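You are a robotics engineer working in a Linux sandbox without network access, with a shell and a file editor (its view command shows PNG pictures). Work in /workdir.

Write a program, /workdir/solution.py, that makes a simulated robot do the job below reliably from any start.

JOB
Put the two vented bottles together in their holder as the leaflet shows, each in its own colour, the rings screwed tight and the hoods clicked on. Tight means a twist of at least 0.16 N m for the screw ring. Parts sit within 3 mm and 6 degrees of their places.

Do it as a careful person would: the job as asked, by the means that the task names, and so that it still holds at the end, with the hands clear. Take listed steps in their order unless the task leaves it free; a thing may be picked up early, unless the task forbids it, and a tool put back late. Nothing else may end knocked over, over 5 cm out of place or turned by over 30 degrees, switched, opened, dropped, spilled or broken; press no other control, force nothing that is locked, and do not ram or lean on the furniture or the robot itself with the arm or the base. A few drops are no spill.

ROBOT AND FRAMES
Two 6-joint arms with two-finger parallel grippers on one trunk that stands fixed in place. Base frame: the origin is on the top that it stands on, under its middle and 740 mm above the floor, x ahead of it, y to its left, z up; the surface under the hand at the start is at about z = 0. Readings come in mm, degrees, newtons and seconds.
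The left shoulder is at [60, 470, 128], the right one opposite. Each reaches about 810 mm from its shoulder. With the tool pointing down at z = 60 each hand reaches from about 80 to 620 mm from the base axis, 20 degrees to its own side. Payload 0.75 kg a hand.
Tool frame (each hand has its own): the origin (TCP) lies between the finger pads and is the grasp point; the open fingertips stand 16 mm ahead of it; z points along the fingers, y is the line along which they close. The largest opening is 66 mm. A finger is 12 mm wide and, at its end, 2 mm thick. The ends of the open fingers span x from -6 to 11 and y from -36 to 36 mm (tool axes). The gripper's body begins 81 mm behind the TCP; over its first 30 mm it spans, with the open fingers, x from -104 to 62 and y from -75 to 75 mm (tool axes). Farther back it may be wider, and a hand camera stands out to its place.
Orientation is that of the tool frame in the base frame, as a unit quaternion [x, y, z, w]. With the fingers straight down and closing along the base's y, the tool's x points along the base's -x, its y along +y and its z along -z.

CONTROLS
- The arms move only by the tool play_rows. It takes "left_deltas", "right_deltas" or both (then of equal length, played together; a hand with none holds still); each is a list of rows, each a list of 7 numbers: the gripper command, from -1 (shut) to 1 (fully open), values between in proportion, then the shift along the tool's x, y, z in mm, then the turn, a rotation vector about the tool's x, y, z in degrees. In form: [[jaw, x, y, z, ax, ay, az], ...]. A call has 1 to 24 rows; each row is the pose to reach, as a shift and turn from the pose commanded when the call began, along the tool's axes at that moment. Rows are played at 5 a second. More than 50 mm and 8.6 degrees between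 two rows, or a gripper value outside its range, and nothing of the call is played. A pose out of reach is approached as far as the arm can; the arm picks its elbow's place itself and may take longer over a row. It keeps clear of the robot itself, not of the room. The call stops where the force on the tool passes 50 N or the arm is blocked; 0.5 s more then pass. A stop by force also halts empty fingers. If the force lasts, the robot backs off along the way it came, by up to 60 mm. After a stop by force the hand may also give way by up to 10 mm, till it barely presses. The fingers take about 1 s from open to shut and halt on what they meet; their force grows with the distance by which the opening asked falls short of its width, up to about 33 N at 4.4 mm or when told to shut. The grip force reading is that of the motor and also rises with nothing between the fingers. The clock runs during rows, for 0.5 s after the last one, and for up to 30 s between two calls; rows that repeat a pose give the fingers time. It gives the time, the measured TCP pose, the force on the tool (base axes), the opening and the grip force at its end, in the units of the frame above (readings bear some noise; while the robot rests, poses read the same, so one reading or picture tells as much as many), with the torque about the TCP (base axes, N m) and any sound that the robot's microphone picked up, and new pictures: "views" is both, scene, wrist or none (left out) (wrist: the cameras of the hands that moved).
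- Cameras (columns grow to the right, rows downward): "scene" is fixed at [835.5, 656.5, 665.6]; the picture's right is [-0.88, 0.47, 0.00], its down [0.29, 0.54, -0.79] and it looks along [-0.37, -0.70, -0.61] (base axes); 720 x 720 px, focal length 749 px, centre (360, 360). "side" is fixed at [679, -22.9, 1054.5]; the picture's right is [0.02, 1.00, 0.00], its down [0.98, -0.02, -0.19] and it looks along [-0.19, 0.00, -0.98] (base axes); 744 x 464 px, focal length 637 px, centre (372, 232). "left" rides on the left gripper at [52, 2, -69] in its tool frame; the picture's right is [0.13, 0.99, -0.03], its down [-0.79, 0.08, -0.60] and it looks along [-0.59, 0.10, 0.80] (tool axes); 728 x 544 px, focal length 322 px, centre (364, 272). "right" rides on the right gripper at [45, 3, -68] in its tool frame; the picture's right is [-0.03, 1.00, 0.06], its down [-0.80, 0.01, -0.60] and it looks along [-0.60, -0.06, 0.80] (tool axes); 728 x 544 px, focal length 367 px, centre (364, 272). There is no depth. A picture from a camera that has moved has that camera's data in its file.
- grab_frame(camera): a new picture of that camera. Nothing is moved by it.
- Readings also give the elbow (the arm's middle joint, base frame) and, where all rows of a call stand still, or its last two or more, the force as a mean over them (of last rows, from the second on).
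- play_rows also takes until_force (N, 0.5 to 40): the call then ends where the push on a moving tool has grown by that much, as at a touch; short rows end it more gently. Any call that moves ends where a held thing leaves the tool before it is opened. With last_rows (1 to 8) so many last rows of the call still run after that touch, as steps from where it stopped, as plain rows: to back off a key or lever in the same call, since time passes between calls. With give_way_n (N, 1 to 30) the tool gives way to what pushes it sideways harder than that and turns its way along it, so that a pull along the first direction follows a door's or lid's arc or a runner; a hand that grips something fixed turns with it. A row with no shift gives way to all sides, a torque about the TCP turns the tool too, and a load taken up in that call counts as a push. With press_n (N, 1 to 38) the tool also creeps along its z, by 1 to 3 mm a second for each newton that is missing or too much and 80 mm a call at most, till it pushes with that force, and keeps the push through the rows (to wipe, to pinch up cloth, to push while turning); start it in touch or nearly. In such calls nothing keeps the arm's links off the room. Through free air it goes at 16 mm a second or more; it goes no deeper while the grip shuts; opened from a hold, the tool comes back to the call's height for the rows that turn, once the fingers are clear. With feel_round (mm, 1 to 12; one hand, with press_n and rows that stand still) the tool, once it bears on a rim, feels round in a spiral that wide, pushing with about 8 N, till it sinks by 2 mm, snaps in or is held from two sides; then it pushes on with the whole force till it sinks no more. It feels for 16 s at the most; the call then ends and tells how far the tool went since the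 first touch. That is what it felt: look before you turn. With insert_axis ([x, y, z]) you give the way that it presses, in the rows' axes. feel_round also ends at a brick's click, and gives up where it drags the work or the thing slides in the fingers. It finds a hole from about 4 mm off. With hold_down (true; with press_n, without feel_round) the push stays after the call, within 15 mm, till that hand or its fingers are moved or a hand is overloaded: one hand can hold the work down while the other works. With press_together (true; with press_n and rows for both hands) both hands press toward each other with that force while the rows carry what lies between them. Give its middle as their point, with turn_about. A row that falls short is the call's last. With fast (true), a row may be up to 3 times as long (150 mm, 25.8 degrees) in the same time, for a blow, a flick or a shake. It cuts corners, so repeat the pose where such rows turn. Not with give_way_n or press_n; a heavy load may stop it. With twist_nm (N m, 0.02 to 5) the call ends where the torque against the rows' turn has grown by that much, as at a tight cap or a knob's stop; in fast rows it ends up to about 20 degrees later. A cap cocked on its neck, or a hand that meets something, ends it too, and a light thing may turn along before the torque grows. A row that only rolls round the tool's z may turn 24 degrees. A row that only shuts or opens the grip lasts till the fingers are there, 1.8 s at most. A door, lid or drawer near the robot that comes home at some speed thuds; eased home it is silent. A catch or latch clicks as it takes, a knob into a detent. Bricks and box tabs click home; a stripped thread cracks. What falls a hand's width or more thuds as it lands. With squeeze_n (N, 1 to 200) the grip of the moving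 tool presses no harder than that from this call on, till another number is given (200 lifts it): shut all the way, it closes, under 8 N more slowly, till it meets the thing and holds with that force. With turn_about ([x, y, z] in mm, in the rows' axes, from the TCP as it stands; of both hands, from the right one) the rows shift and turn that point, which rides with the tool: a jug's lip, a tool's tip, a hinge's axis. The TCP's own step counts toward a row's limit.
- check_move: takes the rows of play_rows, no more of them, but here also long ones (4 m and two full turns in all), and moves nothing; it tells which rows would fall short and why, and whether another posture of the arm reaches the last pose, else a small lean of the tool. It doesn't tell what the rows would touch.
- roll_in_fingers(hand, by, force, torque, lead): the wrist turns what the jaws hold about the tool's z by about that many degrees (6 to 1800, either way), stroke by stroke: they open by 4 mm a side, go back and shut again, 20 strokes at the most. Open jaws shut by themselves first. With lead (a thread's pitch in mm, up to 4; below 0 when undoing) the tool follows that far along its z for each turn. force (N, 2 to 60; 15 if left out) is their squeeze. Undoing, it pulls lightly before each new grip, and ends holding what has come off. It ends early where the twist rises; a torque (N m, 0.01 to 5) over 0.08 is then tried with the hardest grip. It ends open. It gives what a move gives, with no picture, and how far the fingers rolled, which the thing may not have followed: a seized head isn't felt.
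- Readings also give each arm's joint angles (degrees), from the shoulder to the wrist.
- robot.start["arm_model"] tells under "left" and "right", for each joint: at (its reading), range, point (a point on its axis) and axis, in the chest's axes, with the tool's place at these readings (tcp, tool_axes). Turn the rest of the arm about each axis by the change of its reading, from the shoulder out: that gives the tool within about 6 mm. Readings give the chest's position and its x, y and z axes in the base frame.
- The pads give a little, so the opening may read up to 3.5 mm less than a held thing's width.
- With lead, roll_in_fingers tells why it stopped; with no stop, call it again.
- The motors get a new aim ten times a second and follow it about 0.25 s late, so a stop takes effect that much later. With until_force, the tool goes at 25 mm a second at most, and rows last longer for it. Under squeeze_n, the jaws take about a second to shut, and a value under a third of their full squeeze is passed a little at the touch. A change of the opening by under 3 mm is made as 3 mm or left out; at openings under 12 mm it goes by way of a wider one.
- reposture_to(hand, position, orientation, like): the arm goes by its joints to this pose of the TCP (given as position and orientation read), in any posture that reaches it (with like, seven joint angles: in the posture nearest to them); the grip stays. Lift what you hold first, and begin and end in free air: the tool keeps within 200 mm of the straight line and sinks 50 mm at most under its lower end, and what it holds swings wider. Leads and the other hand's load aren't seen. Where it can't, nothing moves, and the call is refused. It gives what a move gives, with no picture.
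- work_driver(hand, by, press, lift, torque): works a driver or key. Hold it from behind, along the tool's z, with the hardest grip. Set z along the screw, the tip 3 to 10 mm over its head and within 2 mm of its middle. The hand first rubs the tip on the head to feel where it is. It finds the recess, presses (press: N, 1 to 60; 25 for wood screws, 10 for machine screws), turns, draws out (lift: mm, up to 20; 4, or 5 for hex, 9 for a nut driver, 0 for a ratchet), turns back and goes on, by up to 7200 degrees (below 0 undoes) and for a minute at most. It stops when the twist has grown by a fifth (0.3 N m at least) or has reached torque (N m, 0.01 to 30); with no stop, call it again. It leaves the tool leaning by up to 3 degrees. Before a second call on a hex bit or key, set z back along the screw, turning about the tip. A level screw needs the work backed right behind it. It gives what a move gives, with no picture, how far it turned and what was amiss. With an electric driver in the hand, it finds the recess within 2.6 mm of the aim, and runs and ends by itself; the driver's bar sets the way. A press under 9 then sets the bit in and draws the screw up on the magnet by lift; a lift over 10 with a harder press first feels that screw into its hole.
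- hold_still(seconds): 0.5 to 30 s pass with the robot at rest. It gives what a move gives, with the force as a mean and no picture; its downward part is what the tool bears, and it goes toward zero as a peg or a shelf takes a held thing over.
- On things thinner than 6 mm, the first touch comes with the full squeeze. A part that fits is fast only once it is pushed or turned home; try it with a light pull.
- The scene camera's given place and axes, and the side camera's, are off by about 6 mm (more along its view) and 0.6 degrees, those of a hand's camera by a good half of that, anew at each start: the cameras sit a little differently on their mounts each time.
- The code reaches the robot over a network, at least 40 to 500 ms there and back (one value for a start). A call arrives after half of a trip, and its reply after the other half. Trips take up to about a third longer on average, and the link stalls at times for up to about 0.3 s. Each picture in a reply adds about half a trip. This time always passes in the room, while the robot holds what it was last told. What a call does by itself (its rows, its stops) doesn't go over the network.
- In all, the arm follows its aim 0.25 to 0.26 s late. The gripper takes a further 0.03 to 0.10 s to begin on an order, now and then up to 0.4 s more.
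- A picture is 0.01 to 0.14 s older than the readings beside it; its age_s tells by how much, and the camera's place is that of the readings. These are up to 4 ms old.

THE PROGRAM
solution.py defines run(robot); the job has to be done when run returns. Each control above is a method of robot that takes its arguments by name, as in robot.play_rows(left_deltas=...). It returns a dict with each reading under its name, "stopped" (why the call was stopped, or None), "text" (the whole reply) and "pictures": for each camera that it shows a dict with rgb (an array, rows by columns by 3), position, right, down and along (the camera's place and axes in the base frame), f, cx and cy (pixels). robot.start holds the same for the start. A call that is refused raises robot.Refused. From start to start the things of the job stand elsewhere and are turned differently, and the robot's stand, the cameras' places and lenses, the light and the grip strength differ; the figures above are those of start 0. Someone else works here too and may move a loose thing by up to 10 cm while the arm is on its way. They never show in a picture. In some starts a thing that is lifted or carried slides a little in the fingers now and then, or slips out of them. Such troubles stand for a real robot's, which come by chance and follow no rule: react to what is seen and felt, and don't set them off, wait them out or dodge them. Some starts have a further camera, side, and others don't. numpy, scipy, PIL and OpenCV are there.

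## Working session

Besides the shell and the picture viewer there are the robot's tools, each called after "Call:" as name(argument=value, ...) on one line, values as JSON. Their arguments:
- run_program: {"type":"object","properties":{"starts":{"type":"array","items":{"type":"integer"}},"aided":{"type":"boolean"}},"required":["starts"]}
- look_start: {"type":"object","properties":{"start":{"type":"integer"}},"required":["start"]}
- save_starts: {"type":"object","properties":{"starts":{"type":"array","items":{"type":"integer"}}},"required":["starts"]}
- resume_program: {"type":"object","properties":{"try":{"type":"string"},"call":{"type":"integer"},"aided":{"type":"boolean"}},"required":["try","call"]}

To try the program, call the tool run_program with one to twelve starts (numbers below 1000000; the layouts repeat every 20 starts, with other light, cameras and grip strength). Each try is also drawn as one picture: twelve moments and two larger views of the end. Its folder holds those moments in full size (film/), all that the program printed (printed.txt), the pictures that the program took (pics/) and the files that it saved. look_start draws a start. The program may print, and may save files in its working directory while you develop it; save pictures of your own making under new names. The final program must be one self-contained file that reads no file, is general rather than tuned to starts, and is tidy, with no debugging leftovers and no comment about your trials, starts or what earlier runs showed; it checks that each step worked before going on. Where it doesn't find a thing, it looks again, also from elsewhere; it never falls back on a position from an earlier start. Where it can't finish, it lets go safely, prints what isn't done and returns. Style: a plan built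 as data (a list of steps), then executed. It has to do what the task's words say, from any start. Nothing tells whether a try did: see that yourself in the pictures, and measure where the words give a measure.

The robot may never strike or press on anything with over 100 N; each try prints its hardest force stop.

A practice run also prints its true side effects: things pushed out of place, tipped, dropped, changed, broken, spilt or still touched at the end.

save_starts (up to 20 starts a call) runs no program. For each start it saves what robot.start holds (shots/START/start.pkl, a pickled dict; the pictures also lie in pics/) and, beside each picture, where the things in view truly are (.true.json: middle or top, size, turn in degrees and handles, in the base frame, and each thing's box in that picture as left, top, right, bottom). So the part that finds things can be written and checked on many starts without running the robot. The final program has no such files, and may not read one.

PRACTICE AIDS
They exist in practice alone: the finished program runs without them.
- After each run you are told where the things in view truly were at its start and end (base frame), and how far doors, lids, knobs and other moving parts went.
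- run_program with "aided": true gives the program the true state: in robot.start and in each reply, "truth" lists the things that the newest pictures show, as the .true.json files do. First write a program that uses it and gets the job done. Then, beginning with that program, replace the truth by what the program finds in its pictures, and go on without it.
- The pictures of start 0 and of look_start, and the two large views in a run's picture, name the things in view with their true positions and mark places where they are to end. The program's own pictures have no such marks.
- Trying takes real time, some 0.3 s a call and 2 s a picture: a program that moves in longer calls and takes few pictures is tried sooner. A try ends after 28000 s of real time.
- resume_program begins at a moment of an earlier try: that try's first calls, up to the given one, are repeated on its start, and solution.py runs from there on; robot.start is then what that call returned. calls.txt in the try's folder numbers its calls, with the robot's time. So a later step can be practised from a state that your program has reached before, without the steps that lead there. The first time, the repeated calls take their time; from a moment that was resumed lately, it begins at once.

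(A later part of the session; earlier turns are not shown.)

```bash
cd /workdir && cat src/30_belief.py src/40_arm.py src/50_view.py
```

```text
# ---------------------------------------------------------------- what is known

class Belief:
    """All unknown errors: their best values, and their mean and covariance before the newest look."""

    def __init__(self):
        self.value, self.mean, self.covariance = np.zeros(0), np.zeros(0), np.zeros((0, 0))

    def add(self, spread):
        block = np.arange(len(self.value), len(self.value) + len(spread))
        self.value, self.mean, self.covariance = (
            np.pad(array, (0, len(spread))) for array in (self.value, self.mean, self.covariance))
        self.forget(block, spread)
        return block

    def forget(self, block, spread):
        """Drops what pictures told about these unknowns, but keeps their values as a first guess."""
        self.mean[block] = self.covariance[block] = self.covariance[:, block] = 0
        self.loosen(block, spread)

    def restart(self, block, spread):
        self.value[block] = 0
        self.forget(block, spread)

    def loosen(self, block, spread):
        self.covariance[block, block] += np.square(spread)

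    def posterior(self, information):
        covariance = np.linalg.solve(np.eye(len(self.value)) + self.covariance @ information, self.covariance)
        return (covariance + covariance.T) / 2

    def improve(self, information, pull):
        self.value = self.mean + self.posterior(information) @ (pull + information @ (self.value - self.mean))

    def accept(self, information):
        self.mean, self.covariance = self.value.copy(), self.posterior(information)


class Thing:
    """A thing, at an uncertain pose on its parent: the table, the holder or an arm."""

    def __init__(self, world, shape, tint):
        self.world, self.shape, self.tint = world, shape, tint
        self.block = world.belief.add(np.zeros(6))
        self.parent = self.anchor = None
        self.seen = False

    def __str__(self):
        return self.shape.name if self.tint == "pale" else f"{self.tint} {self.shape.name}"

    def attach(self, parent, at, spread):
        self.parent, self.anchor, self.seen = parent, inv(parent.pose) @ at, True
        self.world.belief.restart(self.block, spread)

    @property
    def scale(self):
        return self.world.scale if self.shape.scales else 1.0

    @property
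    def local(self):
        middle = shift(self.shape.middle)
        return nudged(self.anchor @ middle, self.world.belief.value[self.block]) @ inv(middle)

    @property
    def pose(self):
        return self.parent.pose @ self.local

    @property
    def middle(self):
        return apply(self.pose, self.shape.middle * self.scale)

    def points(self, at):
        return apply(at, self.shape.points * self.scale)

    def twists(self):
        """How each unknown moves it."""
        twists = self.parent.twists()
        twists[:, self.block] = nudge_twists(self.parent.pose, apply(self.pose, self.shape.middle))
        return twists

    def distance(self, points, cutoff=70.0):
        """How far points lie from it; all that is farther than the cutoff counts as that far."""
        local = apply(inv(self.pose), points) / self.scale
        near = np.square(local - self.shape.middle).sum(-1) < (self.shape.extent + cutoff) ** 2
        distance = np.full(near.shape, cutoff)
        if near.any():
            distance[near] = np.min([piece.distance(local[near]) for piece in self.shape.pieces], 0) * self.scale
        return distance


class Table:
    """The level top on which everything stands."""

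    SPREAD = (7.0,)

    def __init__(self, belief):
        self.belief, self.block = belief, belief.add(self.SPREAD)

    @property
    def height(self):
        return self.belief.value[self.block[0]]

    @property
    def pose(self):
        return shift(Z * self.height)

    def twists(self):
        twists = np.zeros((6, len(self.belief.value)))
        twists[2, self.block] = 1
        return twists


# ---------------------------------------------------------------- arms

DOWN = spin(Y, 180)
ROLL = np.eye(6)[5]


def pointing(position, toward, lean=0.0, roll=0.0):
    """A tool pose with the fingers leaning from straight down toward a heading."""
    return shift(position) @ spin(Z, toward) @ spin(Y, -lean) @ DOWN @ spin(Z, roll)


def camera_pose(picture):
    return squared_up([picture["right"], picture["down"], picture["along"]], picture["position"])


class Arm:
    """One arm. It speaks of true poses, and makes up for its joints' offsets, sag and friction."""

    # Spread of the lasting errors: joint offsets, the pose of the foot, the pose of the camera.
    SPREAD = (1.2, 1, 1, 3, 2.5, 3, 4, 4, 4, 0.3, 0.3, 0.3, 4, 4, 4, 0.3, 0.3, 0.3)
    WOBBLE = (0.03, 0.05, 0.06, 0.1, 0.1, 0.1)  # what the joint offsets change by with posture
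    LEAST_STEP = (0.04, 0.04, 0.06, 0.15, 0.12, 0.3)
    STIFFNESS = np.radians([43, 265, 227, 78, 37, 10.4])  # N m for each degree

    def __init__(self, robot, side, belief):
        self.robot, self.side, self.belief = robot, side, belief
        self.sign = 1 if side == "left" else -1
        self.chain = Chain(robot.start["arm_model"][side], np.array(robot.start["chest position"]))
        self.low = np.maximum(self.chain.low + 4, [-150, -150, 12, -170, 10, -180])
        self.high = np.minimum(self.chain.high - 4, [150, 25, 155, 170, 125, 180])
        self.block = belief.add(self.SPREAD)
        self.wobbles = itertools.cycle([belief.add(self.WOBBLE) for _ in range(10)])
        self.wobble = next(self.wobbles)
        self.trim, self.white = np.zeros((2, 6)), np.ones(3, np.float32)
        self.opening, self.held, self.heard = OPEN, None, ""
        self.note(robot.start)
        self.mount = inv(self.chain.tool(self.angles)) @ camera_pose(robot.start["pictures"][side])
        self.aim, self.aim_known = self.angles - self.band(self.angles).mean(0), False

    def note(self, reply):
        self.reply = reply
        self.heard += str(reply.get("heard", ""))
        read = pose(Rotation.from_quat(self.reading("orientation")).as_matrix(), self.reading("position"))
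        told, solved = self.chain.from_reading(self.reading("joint angles")), self.chain.solve(read)
        self.angles = solved if abs(solved - told).max() < 1.5 else told

    def reading(self, name):
        return self.reply[f"{self.side}_{name}"]

    def photograph(self):
        picture = self.robot.grab_frame(camera=self.side)["pictures"][self.side]
        self.angles = self.chain.solve(camera_pose(picture) @ inv(self.mount))
        self.wobble = next(self.wobbles)
        self.belief.restart(self.wobble, self.WOBBLE)
        return picture

    @property
    def offsets(self):
        return self.belief.value[self.block[:6]] + self.belief.value[self.wobble]

    @property
    def foot(self):
        shoulder = shift(self.chain.shoulder)
        return nudged(shoulder, self.belief.value[self.block[6:12]]) @ inv(shoulder)

    def tool_at(self, angles):
        return self.foot @ self.chain.tool(angles + self.offsets)

    @property
    def pose(self):
        return self.tool_at(self.angles)

    @property
    def camera(self):
        return self.pose @ nudged(self.mount, self.belief.value[self.block[12:]])

    def twists(self):
        """How each unknown moves the tool."""
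        twists, foot = np.zeros((6, len(self.belief.value))), self.foot
        axes, pivots = self.chain.joints(self.angles + self.offsets)
        twists[:, self.block[:6]] = twists[:, self.wobble] = hinges(axes @ foot[:3, :3].T, apply(foot, pivots))
        twists[:, self.block[6:12]] = nudge_twists(np.eye(4), apply(foot, self.chain.shoulder))
        return twists

    def camera_twists(self):
        twists = self.twists()
        twists[:, self.block[12:]] = nudge_twists(self.pose, self.camera[:3, 3])
        return twists

    def angles_for(self, tool):
        return self.chain.solve(inv(self.foot) @ tool) - self.offsets

    def allows(self, angles, margin=0):
        return ((angles > self.low + margin) & (angles < self.high - margin)).all(-1)

    def raised(self, angles, height):
        """The posture that has the tool so much higher, as nearly as the arm can."""
        return np.clip(self.angles_for(shift(Z * height) @ self.tool_at(angles)), self.low + 1, self.high - 1)

    def body(self, angles, opening):
        """Centres and radii of balls that cover the fingers, the hand and the links."""
        cuts = np.array([TIP, 11, 5, -2, -10, -20, -30, -42, -50, -58, -70, -81])
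        fingers = np.reshape([finger_cuts(opening, sign, cuts) for sign in (-1, 1)], (-1, 3))
        frames = [self.foot @ frame for frame in self.chain.frames(angles + self.offsets)]
        link = np.outer(np.arange(0, -240, -30), X)
        centres = [apply(frames[5] @ Chain.TOOL, np.r_[fingers, PALM[:, :3]]),
                   apply(frames[2], link - X * 30), apply(frames[1], link)]
        return np.concatenate(centres, -2), np.r_[np.zeros(len(fingers)), PALM[:, 3], np.full(2 * len(link), 36)]

    def band(self, angles):
        """Where the joints come to rest against their aim, after rising (row 0) or falling (row 1)."""
        upper, fore = np.cos(np.radians([angles[1], angles[1] + angles[2]]))
        load = upper + fore
        return self.trim + [[-0.28, 0.54 * load - 0.45, 0.15 * fore, -0.2, -0.1, -0.2],
                            [0.25, 1.3 * load - 0.15, 1.15 * fore, 0.15, 0.3, 0.2]]

    def jump(self, angles):
        """Lets the robot find its own way to a posture, which also tells what the motors aim at."""
        aim = angles - self.band(angles).mean(0)
        target = self.chain.tool(aim)
        self.note(self.robot.reposture_to(
            hand=self.side, position=target[:3, 3].tolist(), like=self.chain.to_reading(aim),
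            orientation=Rotation.from_matrix(target[:3, :3]).as_quat().tolist()))
        self.aim, self.aim_known = aim, True
        self.check()

    def play(self, aims, **options):
        """Plays one row for each set of joint aims."""
        for chunk in np.array_split(aims, -(-len(aims) // 24)):
            steps = inv(self.chain.tool(self.aim)) @ self.chain.tool(chunk)
            rows = np.c_[np.full(len(chunk), 2 * self.opening / OPEN - 1), steps[:, :3, 3], rotvec(steps)]
            self.note(self.robot.play_rows(**{f"{self.side}_deltas": rows.tolist()}, **options))
            self.aim = chunk[-1]
            self.check()

    def check(self):
        if self.reply["stopped"] or "out of reach" in self.reply["text"]:
            self.aim, self.aim_known = self.angles - self.band(self.angles).mean(0), False
            raise Trouble(f"the {self.side} arm stopped: {self.reply['stopped'] or 'out of reach'}")

    def follow(self, path, free=True):
        """Brings the joints along a path, aiming past each posture by what friction holds back.

        In free air, what is left over at the end teaches how much that is.
        """
        start = reached = self.angles
        lead, way, aims = self.aim - start, np.zeros(6, int), []
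        for angles in path:
            moving = abs(angles - reached) > self.LEAST_STEP
            way = np.where(moving, angles < reached, way)
            reached = np.where(moving, angles, reached)
            lead = np.where(moving, -self.band(angles)[way, range(6)], lead)
            aims.append(reached + lead)
        self.play(aims + aims[-1:])
        if free:
            miss = np.clip(self.angles - reached, -0.5, 0.5) * (reached != start)
            self.trim[way, range(6)] = np.clip(self.trim[way, range(6)] + 0.6 * miss, -1.5, 1.5)

    def route(self, postures):
        """A path that eases from each posture to the next, at a pace that rows allow."""
        legs = []
        for a, b in zip(postures, postures[1:]):
            tools = self.chain.tool(np.linspace(a, b, 21))
            steps = inv(tools[:-1]) @ tools[1:]
            rows = 20 * max(norm(steps[:, :3, 3], axis=1).max() / 32, norm(rotvec(steps), axis=1).max() / 6.5)
            legs.append(a + (b - a) * eased(rows))
        return np.concatenate(legs)

    def move(self, target, pace=20.0, free=True):
        """Goes straight to a pose, by at most so many mm a row."""
        way = gap(self.pose, target)
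        path = self.angles_for(nudged(self.pose, way * eased(max(norm(way[:3]) / pace, norm(way[3:]) / 5))))
        if not self.allows(path, -3).all():
            raise Trouble(f"the {self.side} arm does not reach")
        self.follow(path, free)

    def settle(self, target, within=0.8, pace=20.0):
        """Goes straight to a pose in free air, and corrects until the readings agree with it."""
        for _ in range(5):
            self.move(target, pace)
            if norm(gap(self.pose, target) * (1, 1, 0.6, 0.7, 0.7, 0.2)) < within:
                break

    def push(self, at, force):
        """Pushes down with a force, held up over a pose by what the tool bears on."""
        angles = self.angles_for(shift(Z * (self.pose[2, 3] - at[2, 3])) @ at)
        axes, pivots = self.chain.joints(angles)
        torques = (np.cross(self.chain.tool(angles)[:3, 3] - pivots, -Z * force) * axes).sum(1) / 1000
        aim = angles + torques / self.STIFFNESS - self.band(angles).mean(0)
        self.play([*np.linspace(self.aim, aim, 5)[1:], aim])

    def roll(self, degrees):
        """Turns the last joint alone. Tells the torque about the vertical that is read afterwards."""
        self.play(np.linspace(self.aim, self.aim + ROLL * degrees, int(abs(degrees) / 18) + 2)[1:])
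        return self.reading("ft_torque")[2]

    def open(self, opening=OPEN):
        if opening != self.opening:
            self.opening = opening
            self.play([self.aim])

    def shut(self, squeeze):
        self.opening = 0
        self.play([self.aim], squeeze_n=squeeze)
        return self.reading("width")


# ---------------------------------------------------------------- pictures

# For each colour: its hue, the half-width of its hues, and its least saturation.
HUES = {"blue": (222, 18, 0.4), "latex": (40, 16, 0.22), "teal": (172, 22, 0.3), "orange": (20, 14, 0.42)}
SIGHT = 520.0  # how far from a camera things are sought and judged
WAYS = apply(spin(Z, np.arange(0, 360, 22.5)), X)[:, :2].astype(np.float32)


def sample(image, pixels):
    """The image's values at pixels (..., 2), interpolated."""
    rows = pixels.reshape(-1, pixels.shape[-2], 2).astype(np.float32)
    values = cv2.remap(image, rows, None, cv2.INTER_LINEAR, borderMode=cv2.BORDER_REPLICATE)
    return values.reshape(pixels.shape[:-1] + image.shape[2:])


@dataclass
class Outline:
    """Points where a tint should end in a picture, with the outward direction in that picture."""

    tint: str
    points: np.ndarray
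    normals: np.ndarray

    def only(self, keep):
        return Outline(self.tint, self.points[keep], self.normals[keep])


class Silhouette:
    """The polygon that a convex solid fills in a picture."""

    def __init__(self, view, owner, points, tint, backdrop=False):
        self.view, self.owner, self.tint, self.backdrop = view, owner, tint, backdrop
        self.distance = norm(points.mean(0) - view.camera[:3, 3])
        pixels, _ = view.project(points)
        order = cv2.convexHull(pixels.astype(np.float32), returnPoints=False)[:, 0]
        order = np.r_[order, order[0]]
        self.corners, self.pixels = points[order], pixels[order]
        self.normals = unit(np.diff(self.pixels, axis=0)[:, ::-1] * (1, -1))
        self.offsets = (self.normals * self.pixels[:-1]).sum(1)
        self.low, self.high = self.pixels.min(0) - 4, self.pixels.max(0) + 4

    def covers(self, pixels, margin):
        return (pixels @ self.normals.T - self.offsets).max(1) < margin

    def outline(self):
        lengths = norm(np.diff(self.corners if self.backdrop else self.pixels, axis=0), axis=1)
        ends = np.r_[0, np.cumsum(lengths)]
        along = np.arange(0.01, ends[-1], max(4, ends[-1] / (200 if self.backdrop else 80)))
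        side = np.searchsorted(ends, along) - 1
        part = ((along - ends[side]) / lengths[side])[:, None]
        return Outline(self.tint, self.corners[side] * (1 - part) + self.corners[side + 1] * part,
                       self.normals[side])


class View:
    """A picture from a hand's camera, with the state of both arms when it was taken."""

    def __init__(self, arm, other):
        picture = arm.photograph()
        self.arm, self.other = copy.copy(arm), copy.copy(other)
        self.raw, self.focal = picture["rgb"], picture["f"]
        self.centre = np.array([picture["cx"], picture["cy"]]) - 0.5
        self.size = np.array(self.raw.shape[1::-1])
        self.develop()
        self.aim()

    def develop(self):
        """Balances the picture's white, and works out how well each pixel has each tint."""
        self.rgb = cv2.GaussianBlur(self.raw.astype(np.float32), (0, 0), 0.6) / self.arm.white
        hue, saturation, value = cv2.split(cv2.cvtColor(self.rgb / 255, cv2.COLOR_RGB2HSV))
        lit, warmth = ramp(value, 0.08, 0.16), (self.rgb[..., 0] - self.rgb[..., 2]) / (255 * value + 10)
        tints = {name: lit * ramp(abs((hue - centre + 180) % 360 - 180), width + 10, width)
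                 * ramp(saturation, least - 0.12, least) for name, (centre, width, least) in HUES.items()}
        tints["pale"] = tints["clear"] = lit * ramp(warmth, 0.24, 0.14) * ramp(saturation, 0.5, 0.38)
        tints["dark"] = ramp(value, 0.45, 0.3)
        self.tints = {name: (255 * match).astype(np.uint8) for name, match in tints.items()}
        self.fringes = {}

    def aim(self):
        self.camera = self.arm.camera

    def project(self, points):
        local = (points - self.camera[:3, 3]) @ self.camera[:3, :3]
        depth = np.maximum(local[..., 2:], 3)
        return local[..., :2] / depth * self.focal + self.centre, depth[..., 0]

    def shows(self, pixels, free):
        column, row = np.moveaxis(np.clip(pixels, 0, self.size - 1).astype(int), -1, 0)
        return free[row, column]

    def tinted(self, pixels, tint):
        return sample(self.tints[tint], pixels) / 255

    def fringe(self, tint, slack):
        """For each outward direction and each cell of slack pixels, how well a tint ends near there."""
        if (tint, slack) not in self.fringes:
            across, down = (cv2.Sobel(self.rgb, -1, *order, scale=0.25) for order in ((1, 0), (0, 1)))
            xx, xy, yy = (np.einsum("ijk,ijk->ij", a, b) for a, b in ((across, across), (across, down), (down, down)))
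            layers, match, cell = [], self.tints[tint] / np.float32(255), np.ones((slack + 1, slack + 1), np.uint8)
            for x, y in WAYS:
                along = np.maximum(x * x * xx + 2 * x * y * xy + y * y * yy, 0)
                edge = ramp(np.sqrt(along) - np.sqrt(abs(xx + yy - along)), 3, 14)
                step = np.rint([2.2 * y, 2.2 * x]).astype(int)
                edge *= np.roll(match, step, (0, 1)) * (1 - 0.5 * np.roll(match, -2 * step, (0, 1)))
                layers.append(cv2.GaussianBlur(cv2.dilate(edge, cell)[::slack, ::slack], (3, 3), 0.7))
            self.fringes = {(tint, slack): (255 * np.array(layers)).astype(np.uint8)}
        return self.fringes[tint, slack]

    def busy(self, points, radius, tint, slack, free):
        """Whether a tint ends anywhere within a radius of each point."""
        edges = cv2.blur(self.fringe(tint, slack).max(0) * free[::slack, ::slack], (9, 9)) > 38
        apart = cv2.distanceTransform((~edges).astype(np.uint8), cv2.DIST_L2, 3).clip(0, 1e4) * slack
        pixels, depth = self.project(points)
        nearest = np.clip(pixels, 0, self.size - 1)
        off = (sample(apart, nearest / slack) + norm(pixels - nearest, axis=1)) * depth / self.focal
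        return (off < radius) & (depth > 20) & (norm(points - self.camera[:3, 3], axis=1) < SIGHT + radius / 2)

    def match(self, outline, points, slack, free):
        """How well an outline fits at each of many sets of points, and how much of it shows there."""
        pixels, _ = self.project(points)
        column, row = np.moveaxis(np.clip(pixels, 0, self.size - slack).round().astype(int), -1, 0)
        way = np.rint(bearing(outline.normals) / 22.5).astype(int) % 16
        shown = free[row, column]
        fringe = self.fringe(outline.tint, slack)[way, (row + slack // 2) // slack, (column + slack // 2) // slack]
        return (fringe * shown).mean(-1) / 255, shown.mean(-1)

    def silhouettes(self, thing, at):
        solids = [(piece, apply(at, piece.points * thing.scale)) for piece in thing.shape.pieces]
        pixels, depth = self.project(np.concatenate([points for _, points in solids]))
        ahead = pixels[depth > 15]
        if len(ahead) < 0.7 * len(pixels) or (ahead.max(0) < 0).any() or (ahead.min(0) > self.size).any():
            return []
        return [Silhouette(self, thing, self.cropped(points), piece.tint or thing.tint, piece.backdrop)
                for piece, points in solids]

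    def cropped(self, points):
        """The corners of that part of a convex solid which lies ahead of the camera."""
        depth = (points - self.camera[:3, 3]) @ self.camera[:3, 2] - 40
        ahead, behind = np.flatnonzero(depth > 0), np.flatnonzero(depth <= 0)
        if not len(behind) or not len(ahead):
            return points
        a, b = grid(ahead[::6], behind[::6]).astype(int).T
        return np.r_[points[ahead], points[a] + (points[b] - points[a]) * (depth[a] / (depth[a] - depth[b]))[:, None]]

    def free(self, silhouettes=()):
        """The pixels, away from the frame, that show neither the robot nor one of these silhouettes."""
        mask = np.pad(np.ones(self.size[::-1] - 14, np.uint8), 7)
        fingers = [Silhouette(self, None, cuts[i:i + 2].reshape(-1, 3), "dark") for sign in (-1, 1)
                   for cuts in [apply(self.arm.pose, finger_cuts(self.arm.reading("width"), sign, FINGER[:, 0]))]
                   for i in range(2)]
        for silhouette in [*fingers, *silhouettes]:
            polygon = np.clip(silhouette.pixels, -20000, 20000).astype(np.int32)
            cv2.fillPoly(mask, [polygon], 0)
            cv2.polylines(mask, [polygon], True, 0, 9 if silhouette in fingers else 3)
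        centres, radii = self.other.body(self.other.angles, self.other.reading("width"))
        for pixel, depth, radius in zip(*self.project(centres), radii):
            if depth > 60:
                cv2.circle(mask, pixel.astype(int).tolist(), int(max(radius, 4) * self.focal / depth), 0, -1)
        return mask > 0

    def outlines(self, thing, at, silhouettes):
        """For each tint, the outline of a thing that the silhouettes leave in sight, and its share."""
        own = [silhouette for silhouette in silhouettes if silhouette.owner is thing]
        lines = [(silhouette, silhouette.outline()) for silhouette in own]
        lines += [(None, self.border(border, thing, at)) for border in thing.shape.borders if own]
        kept = {}
        for source, line in lines:
            if not len(line.points):
                continue
            pixels, _ = self.project(line.points)
            inner, hidden = np.zeros((2, len(pixels)), bool)
            low, high, base = pixels.min(0), pixels.max(0), source or own[0]
            for other in silhouettes:
                if other is source or (other.low > high).any() or (other.high < low).any():
                    continue
                if other.owner is thing:
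                    if source and other.backdrop <= source.backdrop:
                        inner |= other.covers(pixels, 1)
                elif not other.backdrop and (base.backdrop or other.distance < base.distance
                                             or line.tint in (other.tint, "clear")):
                    hidden |= other.covers(pixels, 3)
            kept.setdefault(line.tint, []).append((line.points[~inner], line.normals[~inner], hidden[~inner]))
        merged = {tint: [np.concatenate(arrays) for arrays in zip(*parts)] for tint, parts in kept.items()}
        return {tint: (Outline(tint, points, normals).only(~hidden), len(points))
                for tint, (points, normals, hidden) in merged.items()}

    def filling(self, thing):
        """How well points inside a thing's solid pieces have its tint."""
        points = [(s.outline().points + 1.5 * s.corners.mean(0)) / 2.5
                  for s, piece in zip(self.silhouettes(thing, thing.pose), thing.shape.pieces)
                  if s.tint == thing.tint and (piece.backdrop or not piece.bore)]
        if not points:
            return []
        pixels = self.project(np.concatenate(points))[0]
        return self.tinted(pixels, thing.tint)[self.shows(pixels, self.free())]

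    def border(self, border, thing, at):
        points = apply(at, border.points * thing.scale)
        pixels, _ = self.project(points)
        normals = unit((np.roll(pixels, 1, 0) - np.roll(pixels, -1, 0))[:, ::-1] * (1, -1))
        inside, _ = self.project(points + border.toward @ at[:3, :3].T)
        normals *= np.sign((normals * (pixels - inside)).sum(1, keepdims=True))
        facing = (unit(self.camera[:3, 3] - points) * (border.outward @ at[:3, :3].T)).sum(1) > 0.15
        return Outline(border.tint or thing.tint, points, normals).only(facing)

    def fingertips(self):
        """The ends and the far edges of the pads."""
        points, normals, tool = [], [], self.arm.pose
        for sign in (-1, 1):
            near, far, back = ([x, sign * self.arm.reading("width") / 2, z]
                               for z, x in (FINGER[0, [0, 2]], FINGER[0, :2], FINGER[1, :2]))
            for edge, third in ((np.linspace(near, far, 16)[2:-2], back), (np.linspace(far, back, 24)[1:-6], near)):
                pixels, _ = self.project(apply(tool, np.array([edge[0], edge[-1], third])))
                normal = unit((pixels[1] - pixels[0])[::-1] * (1, -1))
                points.append(apply(tool, edge))
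                normals.append(np.tile(normal * np.sign(normal @ (pixels[0] - pixels[2])), (len(edge), 1)))
        return Outline("dark", np.concatenate(points), np.concatenate(normals))

    def measure(self, outline, reach):
        """How far outward of each outline point its tint truly ends, and how distinctly."""
        pixels, _ = self.project(outline.points)
        steps = np.arange(-reach - 4, reach + 4.1, 0.5)
        probes = pixels[:, None] + outline.normals[:, None] * steps[:, None]
        aside = outline.normals[:, None, ::-1] * (1, -1)
        colours = (sample(self.rgb, probes + aside * 0.7) + sample(self.rgb, probes - aside * 0.7)) / 2
        match, slope = self.tinted(probes, outline.tint), np.zeros(probes.shape[:2])
        slope[:, 2:-2] = norm(colours[:, 4:] - colours[:, :-4], axis=2)
        i, rows = np.arange(8, len(steps) - 8), np.arange(len(pixels))
        inside, outside = (match[:, i - 3] + match[:, i - 5]) / 2, (match[:, i + 5] + match[:, i + 8]) / 2
        peak = (slope[:, i] >= slope[:, i - 1]) & (slope[:, i] >= slope[:, i + 1])
        merit = peak * np.sqrt(slope[:, i]) * inside * (1 - 0.7 * outside) * np.exp(-0.5 * (steps[i] / reach) ** 2)
        best = merit.argmax(1)
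        before, top, after = (slope[rows, i[best] + k] for k in (-1, 0, 1))
        fine = np.clip(0.25 * (before - after) / np.minimum(before - 2 * top + after, -1e-6), -0.5, 0.5)
        edge = probes[rows, i[best], None]
        skew = norm(sample(self.rgb, edge + aside) - sample(self.rgb, edge - aside), axis=2)[:, 0] / (top + 1)
        contrast = norm(colours[rows, i[best] - 4] - colours[rows, i[best] + 4], axis=1)
        quality = (peak * inside * (1 - outside * (0.7 if outline.tint == "pale" else 0.1)))[rows, best]
        return steps[i[best]] + fine, quality * ramp(contrast, 8, 20) * ramp(skew, 0.7, 0.35)

    def wrenches(self, outline):
        """How many pixels outward each outline point goes for each entry of a twist."""
        pixels, depth = self.project(outline.points)
        local = np.c_[outline.normals * self.focal, -(outline.normals * (pixels - self.centre)).sum(1)]
        gain = local / depth[:, None] @ self.camera[:3, :3].T
        return np.c_[gain, np.cross(outline.points, gain)]
```

```bash
cd /workdir && cat src/60_world.py src/70_planner.py
```

```text
# ---------------------------------------------------------------- finding and following things

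COLOURS = ("teal", "orange")
WIDE, NARROW = (20, 14, 9, 6, 4, 3), (5, 4, 3, 3)  # how many pixels off each round of a fit looks for edges


@dataclass
class Evidence:
    """How much outline should show in some views, and how much was found; a whole one counts 1."""

    shown: float = 0.0
    found: float = 0.0

    def __add__(self, other):
        return Evidence(self.shown + other.shown, self.found + other.found)

    @property
    def support(self):
        return self.found / max(self.shown, 1e-6)


class World:
    """The arms and the things, as far as the pictures have told about them."""

    SCALE_SPREAD = (0.04,)

    def __init__(self, robot):
        self.belief = Belief()
        self.left, self.right = self.arms = [Arm(robot, side, self.belief) for side in ("left", "right")]
        self.table, self.scale_block = Table(self.belief), self.belief.add(self.SCALE_SPREAD)
        self.holder, self.leaflet = Thing(self, HOLDER, "pale"), Thing(self, LEAFLET, "pale")
        self.trays = [Thing(self, TRAY, "pale") for _ in COLOURS]
        self.parts = [Thing(self, shape, tint or colour) for colour in COLOURS for shape, tint
                      in ((BOTTLE, None), (VENT, "blue"), (TEAT, "latex"), (RING, None), (HOOD, None))]
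        self.things = [*self.trays, self.holder, self.leaflet, *self.parts]
        self.covered = set()
        self.random = np.random.default_rng(0)

    @property
    def scale(self):
        return 0.98 + self.belief.value[self.scale_block[0]]

    @property
    def in_sight(self):
        return [thing for thing in self.things if thing.seen and thing not in self.covered]

    def other(self, arm):
        return self.right if arm.side == "left" else self.left

    def floor(self, points):
        """The height above the table of what lies under points: a tray, its rim or the holder's plate."""
        heights = np.zeros(len(points))
        for thing in (*self.trays, self.holder):
            if thing.parent:
                local = apply(inv(thing.pose), points)[:, :2] / self.scale
                radius = norm(np.maximum(abs(local) - thing.shape.pieces[0].stretch, 0), axis=1)
                heights += (np.where(radius < 3, PLATE, 0) if thing is self.holder
                            else np.select([radius < 10, radius < 15], [TRAY_FLOOR, TRAY_RIM]))
        return heights * self.scale

    def lay(self, thing, at):
        """Notes that a thing rests on the table near a pose: upright, if it is on level ground."""
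        middle = shift(thing.shape.middle * thing.scale)
        level = levelled(at @ middle) @ inv(middle)
        floor = self.floor(thing.points(level)[:len(CIRCLE)]) * thing.shape.round
        level[2, 3] = self.table.height + floor[0]
        if not thing.shape.round:
            thing.attach(self.table, level, (30, 30, 0.1, 0.03, 0.03, 10))
        elif tilt(at) < 12 and np.ptp(floor) < 0.5 and abs(level[2, 3] - at[2, 3]) < 7:
            thing.attach(self.table, level, (30, 30, 0.5, 0.3, 0.3, 0.3))
        else:
            thing.attach(self.table, at, (30, 30, 5, 8, 8, 8))

    def fit(self, views, things, reaches, fingers=False):
        """Moves the unknowns until the outlines of things lie on the edges in the views."""
        for reach in reaches:
            rows, evidence = [np.zeros((0, len(self.belief.value) + 1))], dict.fromkeys(things, Evidence())
            for view in views:
                view.aim()
                poses = {thing: thing.pose for thing in self.in_sight}
                silhouettes = [s for thing, at in poses.items() for s in view.silhouettes(thing, at)]
                free, camera = view.free(), view.arm.camera_twists()
                if fingers:
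                    rows.append(self.equations(view, view.fingertips(), view.arm.twists() - camera, reach)[0])
                for thing in things:
                    for outline, count in view.outlines(thing, poses[thing], silhouettes).values():
                        outline = outline.only(view.shows(view.project(outline.points)[0], free))
                        if len(outline.points) < 8:
                            continue
                        origin = poses[thing][:3, 3] if thing.shape.scales else None
                        equations, support = self.equations(view, outline, thing.twists() - camera, reach, origin)
                        rows.append(equations)
                        if outline.tint == thing.tint and norm(outline.points - view.camera[:3, 3], axis=1).mean() < SIGHT:
                            shown = len(outline.points) / count
                            evidence[thing] += Evidence(shown, shown * support)
            rows = np.concatenate(rows)
            information = rows[:, :-1].T @ rows[:, :-1]
            self.belief.improve(information, rows[:, :-1].T @ rows[:, -1])
        for view in views:
            view.aim()
        return information, evidence

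    def equations(self, view, outline, twists, reach, origin=None):
        """Weighted rows (slopes, then miss) for an outline, and the share of it that has an edge."""
        wrenches = view.wrenches(outline)
        doubt = np.sqrt(((wrenches @ (twists @ self.belief.covariance @ twists.T)) * wrenches).sum(1).max())
        reach = int(min(reach, 4 + 3 * doubt))
        miss, quality = view.measure(outline, reach)
        noise = np.hypot(max(0.7, reach / 4), 0.4 * norm(wrenches[:, :3], axis=1))
        support = np.mean(quality * ramp(abs(miss) / noise, 2.2, 1.2))
        weight = quality / (1 + (miss / noise / 1.5) ** 2) ** 2 * ramp(support, 0.1, 0.4)
        weight *= {"clear": 0.15, "pale": 0.5}.get(outline.tint, 1.0)
        slopes = wrenches @ twists
        if origin is not None:
            slopes[:, self.scale_block[0]] = (wrenches[:, :3] * (outline.points - origin)).sum(1) / self.scale
        return np.c_[slopes, miss] * (np.sqrt(weight) / noise)[:, None], support

    def register(self, view):
        """Tries out values of the unknowns until the known things are roughly where a view shows them."""
        view.aim()
        silhouettes = [s for thing in self.in_sight for s in view.silhouettes(thing, thing.pose)]
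        free, camera = view.free(), view.arm.camera_twists()
        lines = [(outline.only(slice(None, None, 3)), thing.twists() - camera) for thing in self.in_sight
                 for outline, _ in view.outlines(thing, thing.pose, silhouettes).values()
                 if outline.tint == thing.tint and len(outline.points) > 8]
        best = np.zeros(len(self.belief.value))
        for spread in (1.3, 0.7, 0.35, 0.15) if lines else ():
            trials = self.random.multivariate_normal(best, self.belief.covariance * spread ** 2, 1500, check_valid="ignore")
            merit = 0
            for outline, twists in lines:
                moves = trials @ twists.T
                found, shown = view.match(outline, apply(pose(rot(np.degrees(moves[:, 3:])), moves[:, :3]), outline.points), 6, free)
                merit += (found - 0.2 * shown) * len(outline.points)
            best = trials[np.argsort(-merit)[:3]].mean(0)
        self.belief.value = self.belief.value + best

    def balance(self, views):
        """Learns each camera's white from the holder and the leaflet."""
        whites = {arm.side: [np.ones((1, 3))] for arm in self.arms}
        for view in views:
            white = [s for thing in (self.holder, self.leaflet) if thing.seen for s in view.silhouettes(thing, thing.pose)]
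            usable = ~view.free(white) & view.free() & (view.tints["pale"] > 128) & (view.raw.max(2) < 250)
            whites[view.arm.side].append(view.raw[usable] + 1.0)
        for arm in self.arms:
            arm.white[:] = np.median(unit(np.concatenate(whites[arm.side])), 0) * 3 ** 0.5
        for view in views:
            view.develop()

    def candidates(self, views, thing, rests):
        """The poses on the table at which a thing's outline fits the views best."""
        shape = thing.shape
        slack, step = (2, 3.0) if shape.round else (6, 8.0)
        offsets = grid(*[np.arange(-10, 10) * step] * 2, [0])
        cells = grid(np.arange(90, 800, 20 * step), np.arange(-800, 801, 20 * step), [self.table.height])
        cells[:, 2] += self.floor(cells).clip(0, TRAY_FLOOR) * shape.round
        frees = [view.free([s for other in self.in_sight for s in view.silhouettes(other, other.pose)
                            if not s.backdrop or other is self.leaflet or not shape.round]) for view in views]
        worth = [view.busy(cells + shape.middle, shape.extent + 14 * step, thing.tint, slack, free)
                 for view, free in zip(views, frees)]
        found = []
        for (cell, *worthy), attitude in itertools.product(zip(cells, *worth), shape.attitudes(rests)):
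            at = pose(attitude[:3, :3], cell + attitude[:3, 3] * thing.scale)
            tally = np.zeros((2, len(offsets)))
            for view, free in itertools.compress(zip(views, frees), worthy):
                outline, count = view.outlines(thing, at, view.silhouettes(thing, at)).get(thing.tint, (None, 0))
                if count > 8:
                    outline = outline.only(slice(None, None, max(1, count // 40)))
                    tally += view.match(outline, outline.points + offsets[:, None], slack, free)
            merit = tally[0] / (tally[1] + 0.25 * len(views) ** 0.5)
            found.append((merit.max(), at, offsets[merit.argmax()]))
        kept = []
        for merit, at, offset in sorted(found, key=lambda entry: -entry[0]):
            if merit < 0.15 or len(kept) == 4:
                break
            if all(norm(thing.points(at) + offset - thing.points(rival), axis=1).mean() > 20 for rival in kept):
                kept.append(shift(offset) @ at)
        return kept

    def trial(self, views, thing, at):
        """Fits a thing near a pose. Tells how well, and where from the first camera, but notes nothing."""
        saved, state, shape = copy.deepcopy(vars(self.belief)), dict(vars(thing)), thing.shape
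        lean = 0.1 if not shape.round else 3 if tilt(at) < 1 else 8
        thing.attach(self.table, at, (15, 15, 3 if shape.round else 0.1, lean, lean, 10))
        evidence = self.fit(views, [thing], NARROW if shape.round else WIDE[1:])[1][thing]
        filling = np.concatenate([[1], *(view.filling(thing) for view in views)]).mean()
        merit = evidence.support * ramp(evidence.shown / len(views) ** 0.5, 0.2, 0.55) * ramp(filling, 0.2, 0.7)
        seen_as = inv(views[0].arm.camera) @ thing.pose
        vars(self.belief).update(saved)
        vars(thing).update(state)
        for view in views:
            view.aim()
        return merit, seen_as

    def search(self, views, things, least, toppled=False):
        """Looks for those of these things that are lost; also for toppled ones, if asked."""
        finds, kinds = [], {(thing.tint, thing.shape.name): thing for thing in things if not thing.seen}
        for kind, thing in sorted(kinds.items()):
            rests = thing.shape.rests if toppled else (0,)
            finds += [(*self.trial(views, thing, at), kind) for at in self.candidates(views, thing, rests)]
        for merit, seen_as, kind in sorted(finds, key=lambda entry: -entry[0]):
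            at = views[0].camera @ seen_as
            lost = [thing for thing in things
                    if not thing.seen and (thing.tint, thing.shape.name) == kind and self.possible(thing, at)]
            if merit > least and lost:
                self.lay(lost[0], at)
                self.belief.accept(self.fit(views, lost[:1], NARROW if lost[0].shape.round else WIDE)[0])

    def possible(self, thing, at):
        """Whether a pose is not taken by something else; a tray also has to stand before its arm."""
        middle = apply(at, thing.shape.middle * thing.scale)
        if thing in self.trays and norm(middle[:2] - (480, 310 * self.arms[self.trays.index(thing)].sign)) > 210:
            return False
        return all(norm((other.middle - middle)[:2]) > (25 if thing.shape.round else 120)
                   for other in self.in_sight if other.shape.round == thing.shape.round)

    def look(self, *arms):
        """Takes a picture with each arm, and brings the model up to date. Returns the views."""
        views = [View(arm, self.other(arm)) for arm in arms]
        self.update(views, WIDE)
        return views

    def update(self, views, reaches, fingers=False):
        """Fits the known things to views. Those that should show there but do not are lost."""
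        information, self.evidence = self.fit(views, self.in_sight, reaches, fingers)
        self.belief.accept(information)
        missed = [thing for thing, evidence in self.evidence.items() if evidence.shown > 0.45 and evidence.support < 0.25]
        for thing in missed:
            if thing.parent is self.table or self.holder not in missed and thing.parent not in (*missed, *self.arms):
                thing.seen = False

    def calibrate(self, views):
        """Learns the arms' errors from how the trays and the holder show in the first views."""
        waiting = list(views)
        for least, view in itertools.product((0.72, 0.58), views):
            if view in waiting:
                self.register(view)
                information, evidence = self.fit([view], self.in_sight, WIDE, fingers=True)
                evidence = sum(evidence.values(), Evidence())
                if evidence.shown > 0.5 and evidence.support > 0.55:
                    self.belief.accept(information)
                    waiting.remove(view)
                else:
                    self.belief.value = self.belief.mean.copy()
                    self.belief.accept(self.fit([view], [], (30, *WIDE), fingers=True)[0])
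            view.aim()
            self.search([view], [self.trays[view.arm.side == "right"]], least)
            self.search([view], [self.holder], 0.88)
        self.adjust(views)
        for thing in self.in_sight:
            thing.seen = self.evidence[thing].support > 0.55
        self.search(views, [self.holder], 0.7)
        self.search(views, [*self.trays, self.leaflet], 0.45)
        self.balance(views)

    def adjust(self, views):
        """Fits everything anew to all these views together."""
        for view in views:
            self.belief.forget(view.arm.wobble, Arm.WOBBLE)
        for arm in self.arms:
            self.belief.forget(arm.block, Arm.SPREAD)
        self.belief.forget(self.table.block, Table.SPREAD)
        self.belief.forget(self.scale_block, self.SCALE_SPREAD)
        for thing in self.in_sight:
            self.lay(thing, thing.pose)
        self.update(views, (8, *NARROW), fingers=True)

    def discover(self, views):
        """Finds the parts in the first views."""
        self.search(views, self.parts, 0.62)
        self.search(views, self.parts, 0.55, toppled=True)
        self.adjust(views)

    def read_leaflet(self, views):
        """The colours of the left and the right bottle in the leaflet's picture from above, if it shows."""
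        panel = grid(np.arange(108, 208), np.arange(-150, -50), [0])
        points = apply(self.leaflet.pose @ LEAFLET_FACE, panel)
        votes = np.zeros((len(COLOURS), len(panel)))
        for view in views:
            pixels, depth = view.project(points)
            shown = view.shows(pixels, view.free()) & (depth > 50)
            votes += [(view.tinted(pixels, colour) > 0.6) * shown for colour in COLOURS]
        if votes.sum(1).min() > 50:
            return [COLOURS[i] for i in np.argsort(-votes @ points[:, 1] / votes.sum(1))]


# ---------------------------------------------------------------- moving about

STANDOFF = 65.0  # how far back along the fingers an approach begins
# Where the left hand looks round from: x, y, z, heading, lean and roll. The right one mirrors them.
LOOKOUTS = ((350, 310, 290, 0, -10, 0), (400, 290, 260, 0, 0, 40), (440, 200, 260, 0, 0, 85),
            (520, 170, 250, -33, 25, 102), (600, 300, 250, -17, 35, 148), (500, 400, 220, 90, 15, 205),
            (400, 330, 250, 0, 0, 85))


def lookout(arm, index):
    x, y, z, toward, lean, roll = LOOKOUTS[index]
    return arm.chain.solve(pointing((x, y * arm.sign, z), toward * arm.sign, lean, roll * arm.sign))


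def cheapest(costs, what):
    if not np.isfinite(np.min(costs)):
        raise Trouble(f"no posture to {what}")
    return np.unravel_index(np.argmin(costs), np.shape(costs))


class Planner:
    """Chooses postures and ways that keep the arms clear of everything that is known."""

    DRIFT = (0.03, 0.03, 0.04, 0.08, 0.08, 0.08, 0.3, 0.3, 0.3)  # what a journey adds to an arm's errors

    def __init__(self, world):
        self.world = world

    def clearances(self, arm, angles, opening, ignore=()):
        """For each obstacle and each posture, how near the arm and its load come."""
        world, other = self.world, self.world.other(arm)
        centres, radii = arm.body(angles, opening)
        if arm.held and arm.held not in ignore:
            load = arm.held.points(arm.tool_at(angles) @ arm.held.local)[:, ::5]
            centres, radii = np.concatenate([centres, load], 1), np.pad(radii, (0, load.shape[1]))
        ground = np.where(radii > 0, 1, 3)  # the fingers may come nearer to what things stand on
        rooms = [(centres[..., 2] - world.table.height - radii) * ground]
        rooms += [(thing.distance(centres) - radii) * (ground if thing.shape in (TRAY, HOLDER) else 1)
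                  for thing in world.things if thing.seen and thing not in (arm.held, *ignore)]
        if other not in ignore:
            balls, sizes = other.body(other.angles, OPEN)
            apart, nearest = cKDTree(balls).query(centres)
            rooms.append(apart - sizes[nearest] - radii - 15)
        return np.min(rooms, -1)

    def awkwardness(self, arm, stops, ignore=()):
        """How awkward it is to pass some (tool poses, opening) in turn; infinite where it can't be done."""
        angles = np.array([arm.angles_for(tools) for tools, _ in stops])
        able = arm.allows(angles, 5).all(0) & (np.ptp(angles, axis=0).max(-1) < 50)
        cost = np.full(able.shape, np.inf)
        if able.any():
            angles = angles[:, able]
            room = np.min([self.clearances(arm, a, stop[1], ignore) for a, stop in zip(angles, stops)], 0)
            play = np.minimum(angles - arm.low, arm.high - angles).min(0)
            cost[able] = (np.where(room > 3, 150 / room.clip(3, 30) - 5, np.inf).sum(0) + (100 / play).sum(1)
                          + 0.3 * (180 - tilt(stops[0][0][able])) + 0.02 * abs(angles[0, :, 3::2]).sum(1))
        return cost

    def handling(self, arm, tools, grip, lift, ignore):
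        """How awkward it is to take or leave something at these tool poses."""
        width = grip.width * self.world.scale
        backs = [(tools @ shift(-Z * back), grip.opening) for back in (0, STANDOFF / 2, STANDOFF)]
        return self.awkwardness(arm, [*backs, (tools, width), (shift(Z * lift) @ tools, width)], ignore)

    def travel(self, arm, goal):
        """Goes to a posture by the joints, on as low a way as is clear."""
        start, ways = arm.angles, []
        for heights in sorted(itertools.product((0, 50, 110, 180), repeat=2), key=sum):
            vias = [arm.raised(angles, height) for angles, height in zip((start, goal), heights) if height]
            path = arm.route([start, *vias, goal])
            room = self.clearances(arm, np.r_[[start], path], arm.reading("width")).min(0)
            gone = np.r_[0, np.cumsum(norm(np.diff(arm.tool_at(np.r_[[start], path])[:, :3, 3], axis=0), axis=1))]
            need = np.minimum(room[0] + 0.15 * (gone - 30).clip(0), room[-1] + 0.15 * (gone[-1] - gone - 30).clip(0))
            ways.append(((np.minimum(need, 25) - room).max(), room.min() - min(room[0], room[-1], 10), path))
            if ways[-1][0] < 2:
                break
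        ways = [way for way in ways if way[1] > -2]
        if not ways:
            raise Trouble(f"no clear way for the {arm.side} arm")
        arm.follow(min(ways, key=lambda way: way[0])[2])
        self.world.belief.loosen(arm.block[:9], self.DRIFT)

    def park(self, arm):
        """Takes an arm to where it is out of the way and sees the holder."""
        if abs(arm.angles - lookout(arm, -1)).max() > 3:
            self.travel(arm, lookout(arm, -1))
        if not arm.aim_known:
            arm.jump(lookout(arm, -1))

    def circle(self, arm, point, rolls=(-110, 0, 110)):
        """Looks down at a point from several sides. Returns the views."""
        self.park(self.world.other(arm))
        aside, lean, roll = grid((-40, 0, 40), (0, 15, 30, 45, 60), np.arange(-160, 161, 20)).T
        tools = pointing(point, bearing(point - arm.chain.shoulder) + aside, lean, roll + aside) @ shift((30, 0, -230))
        cost, views = self.awkwardness(arm, [(tools, OPEN)]), []
        for wanted in rolls if np.isfinite(cost.min()) else ():
            self.travel(arm, arm.angles_for(tools[np.argmin(cost + 0.3 * abs(roll - wanted))]))
            views += self.world.look(arm)
        return views
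```

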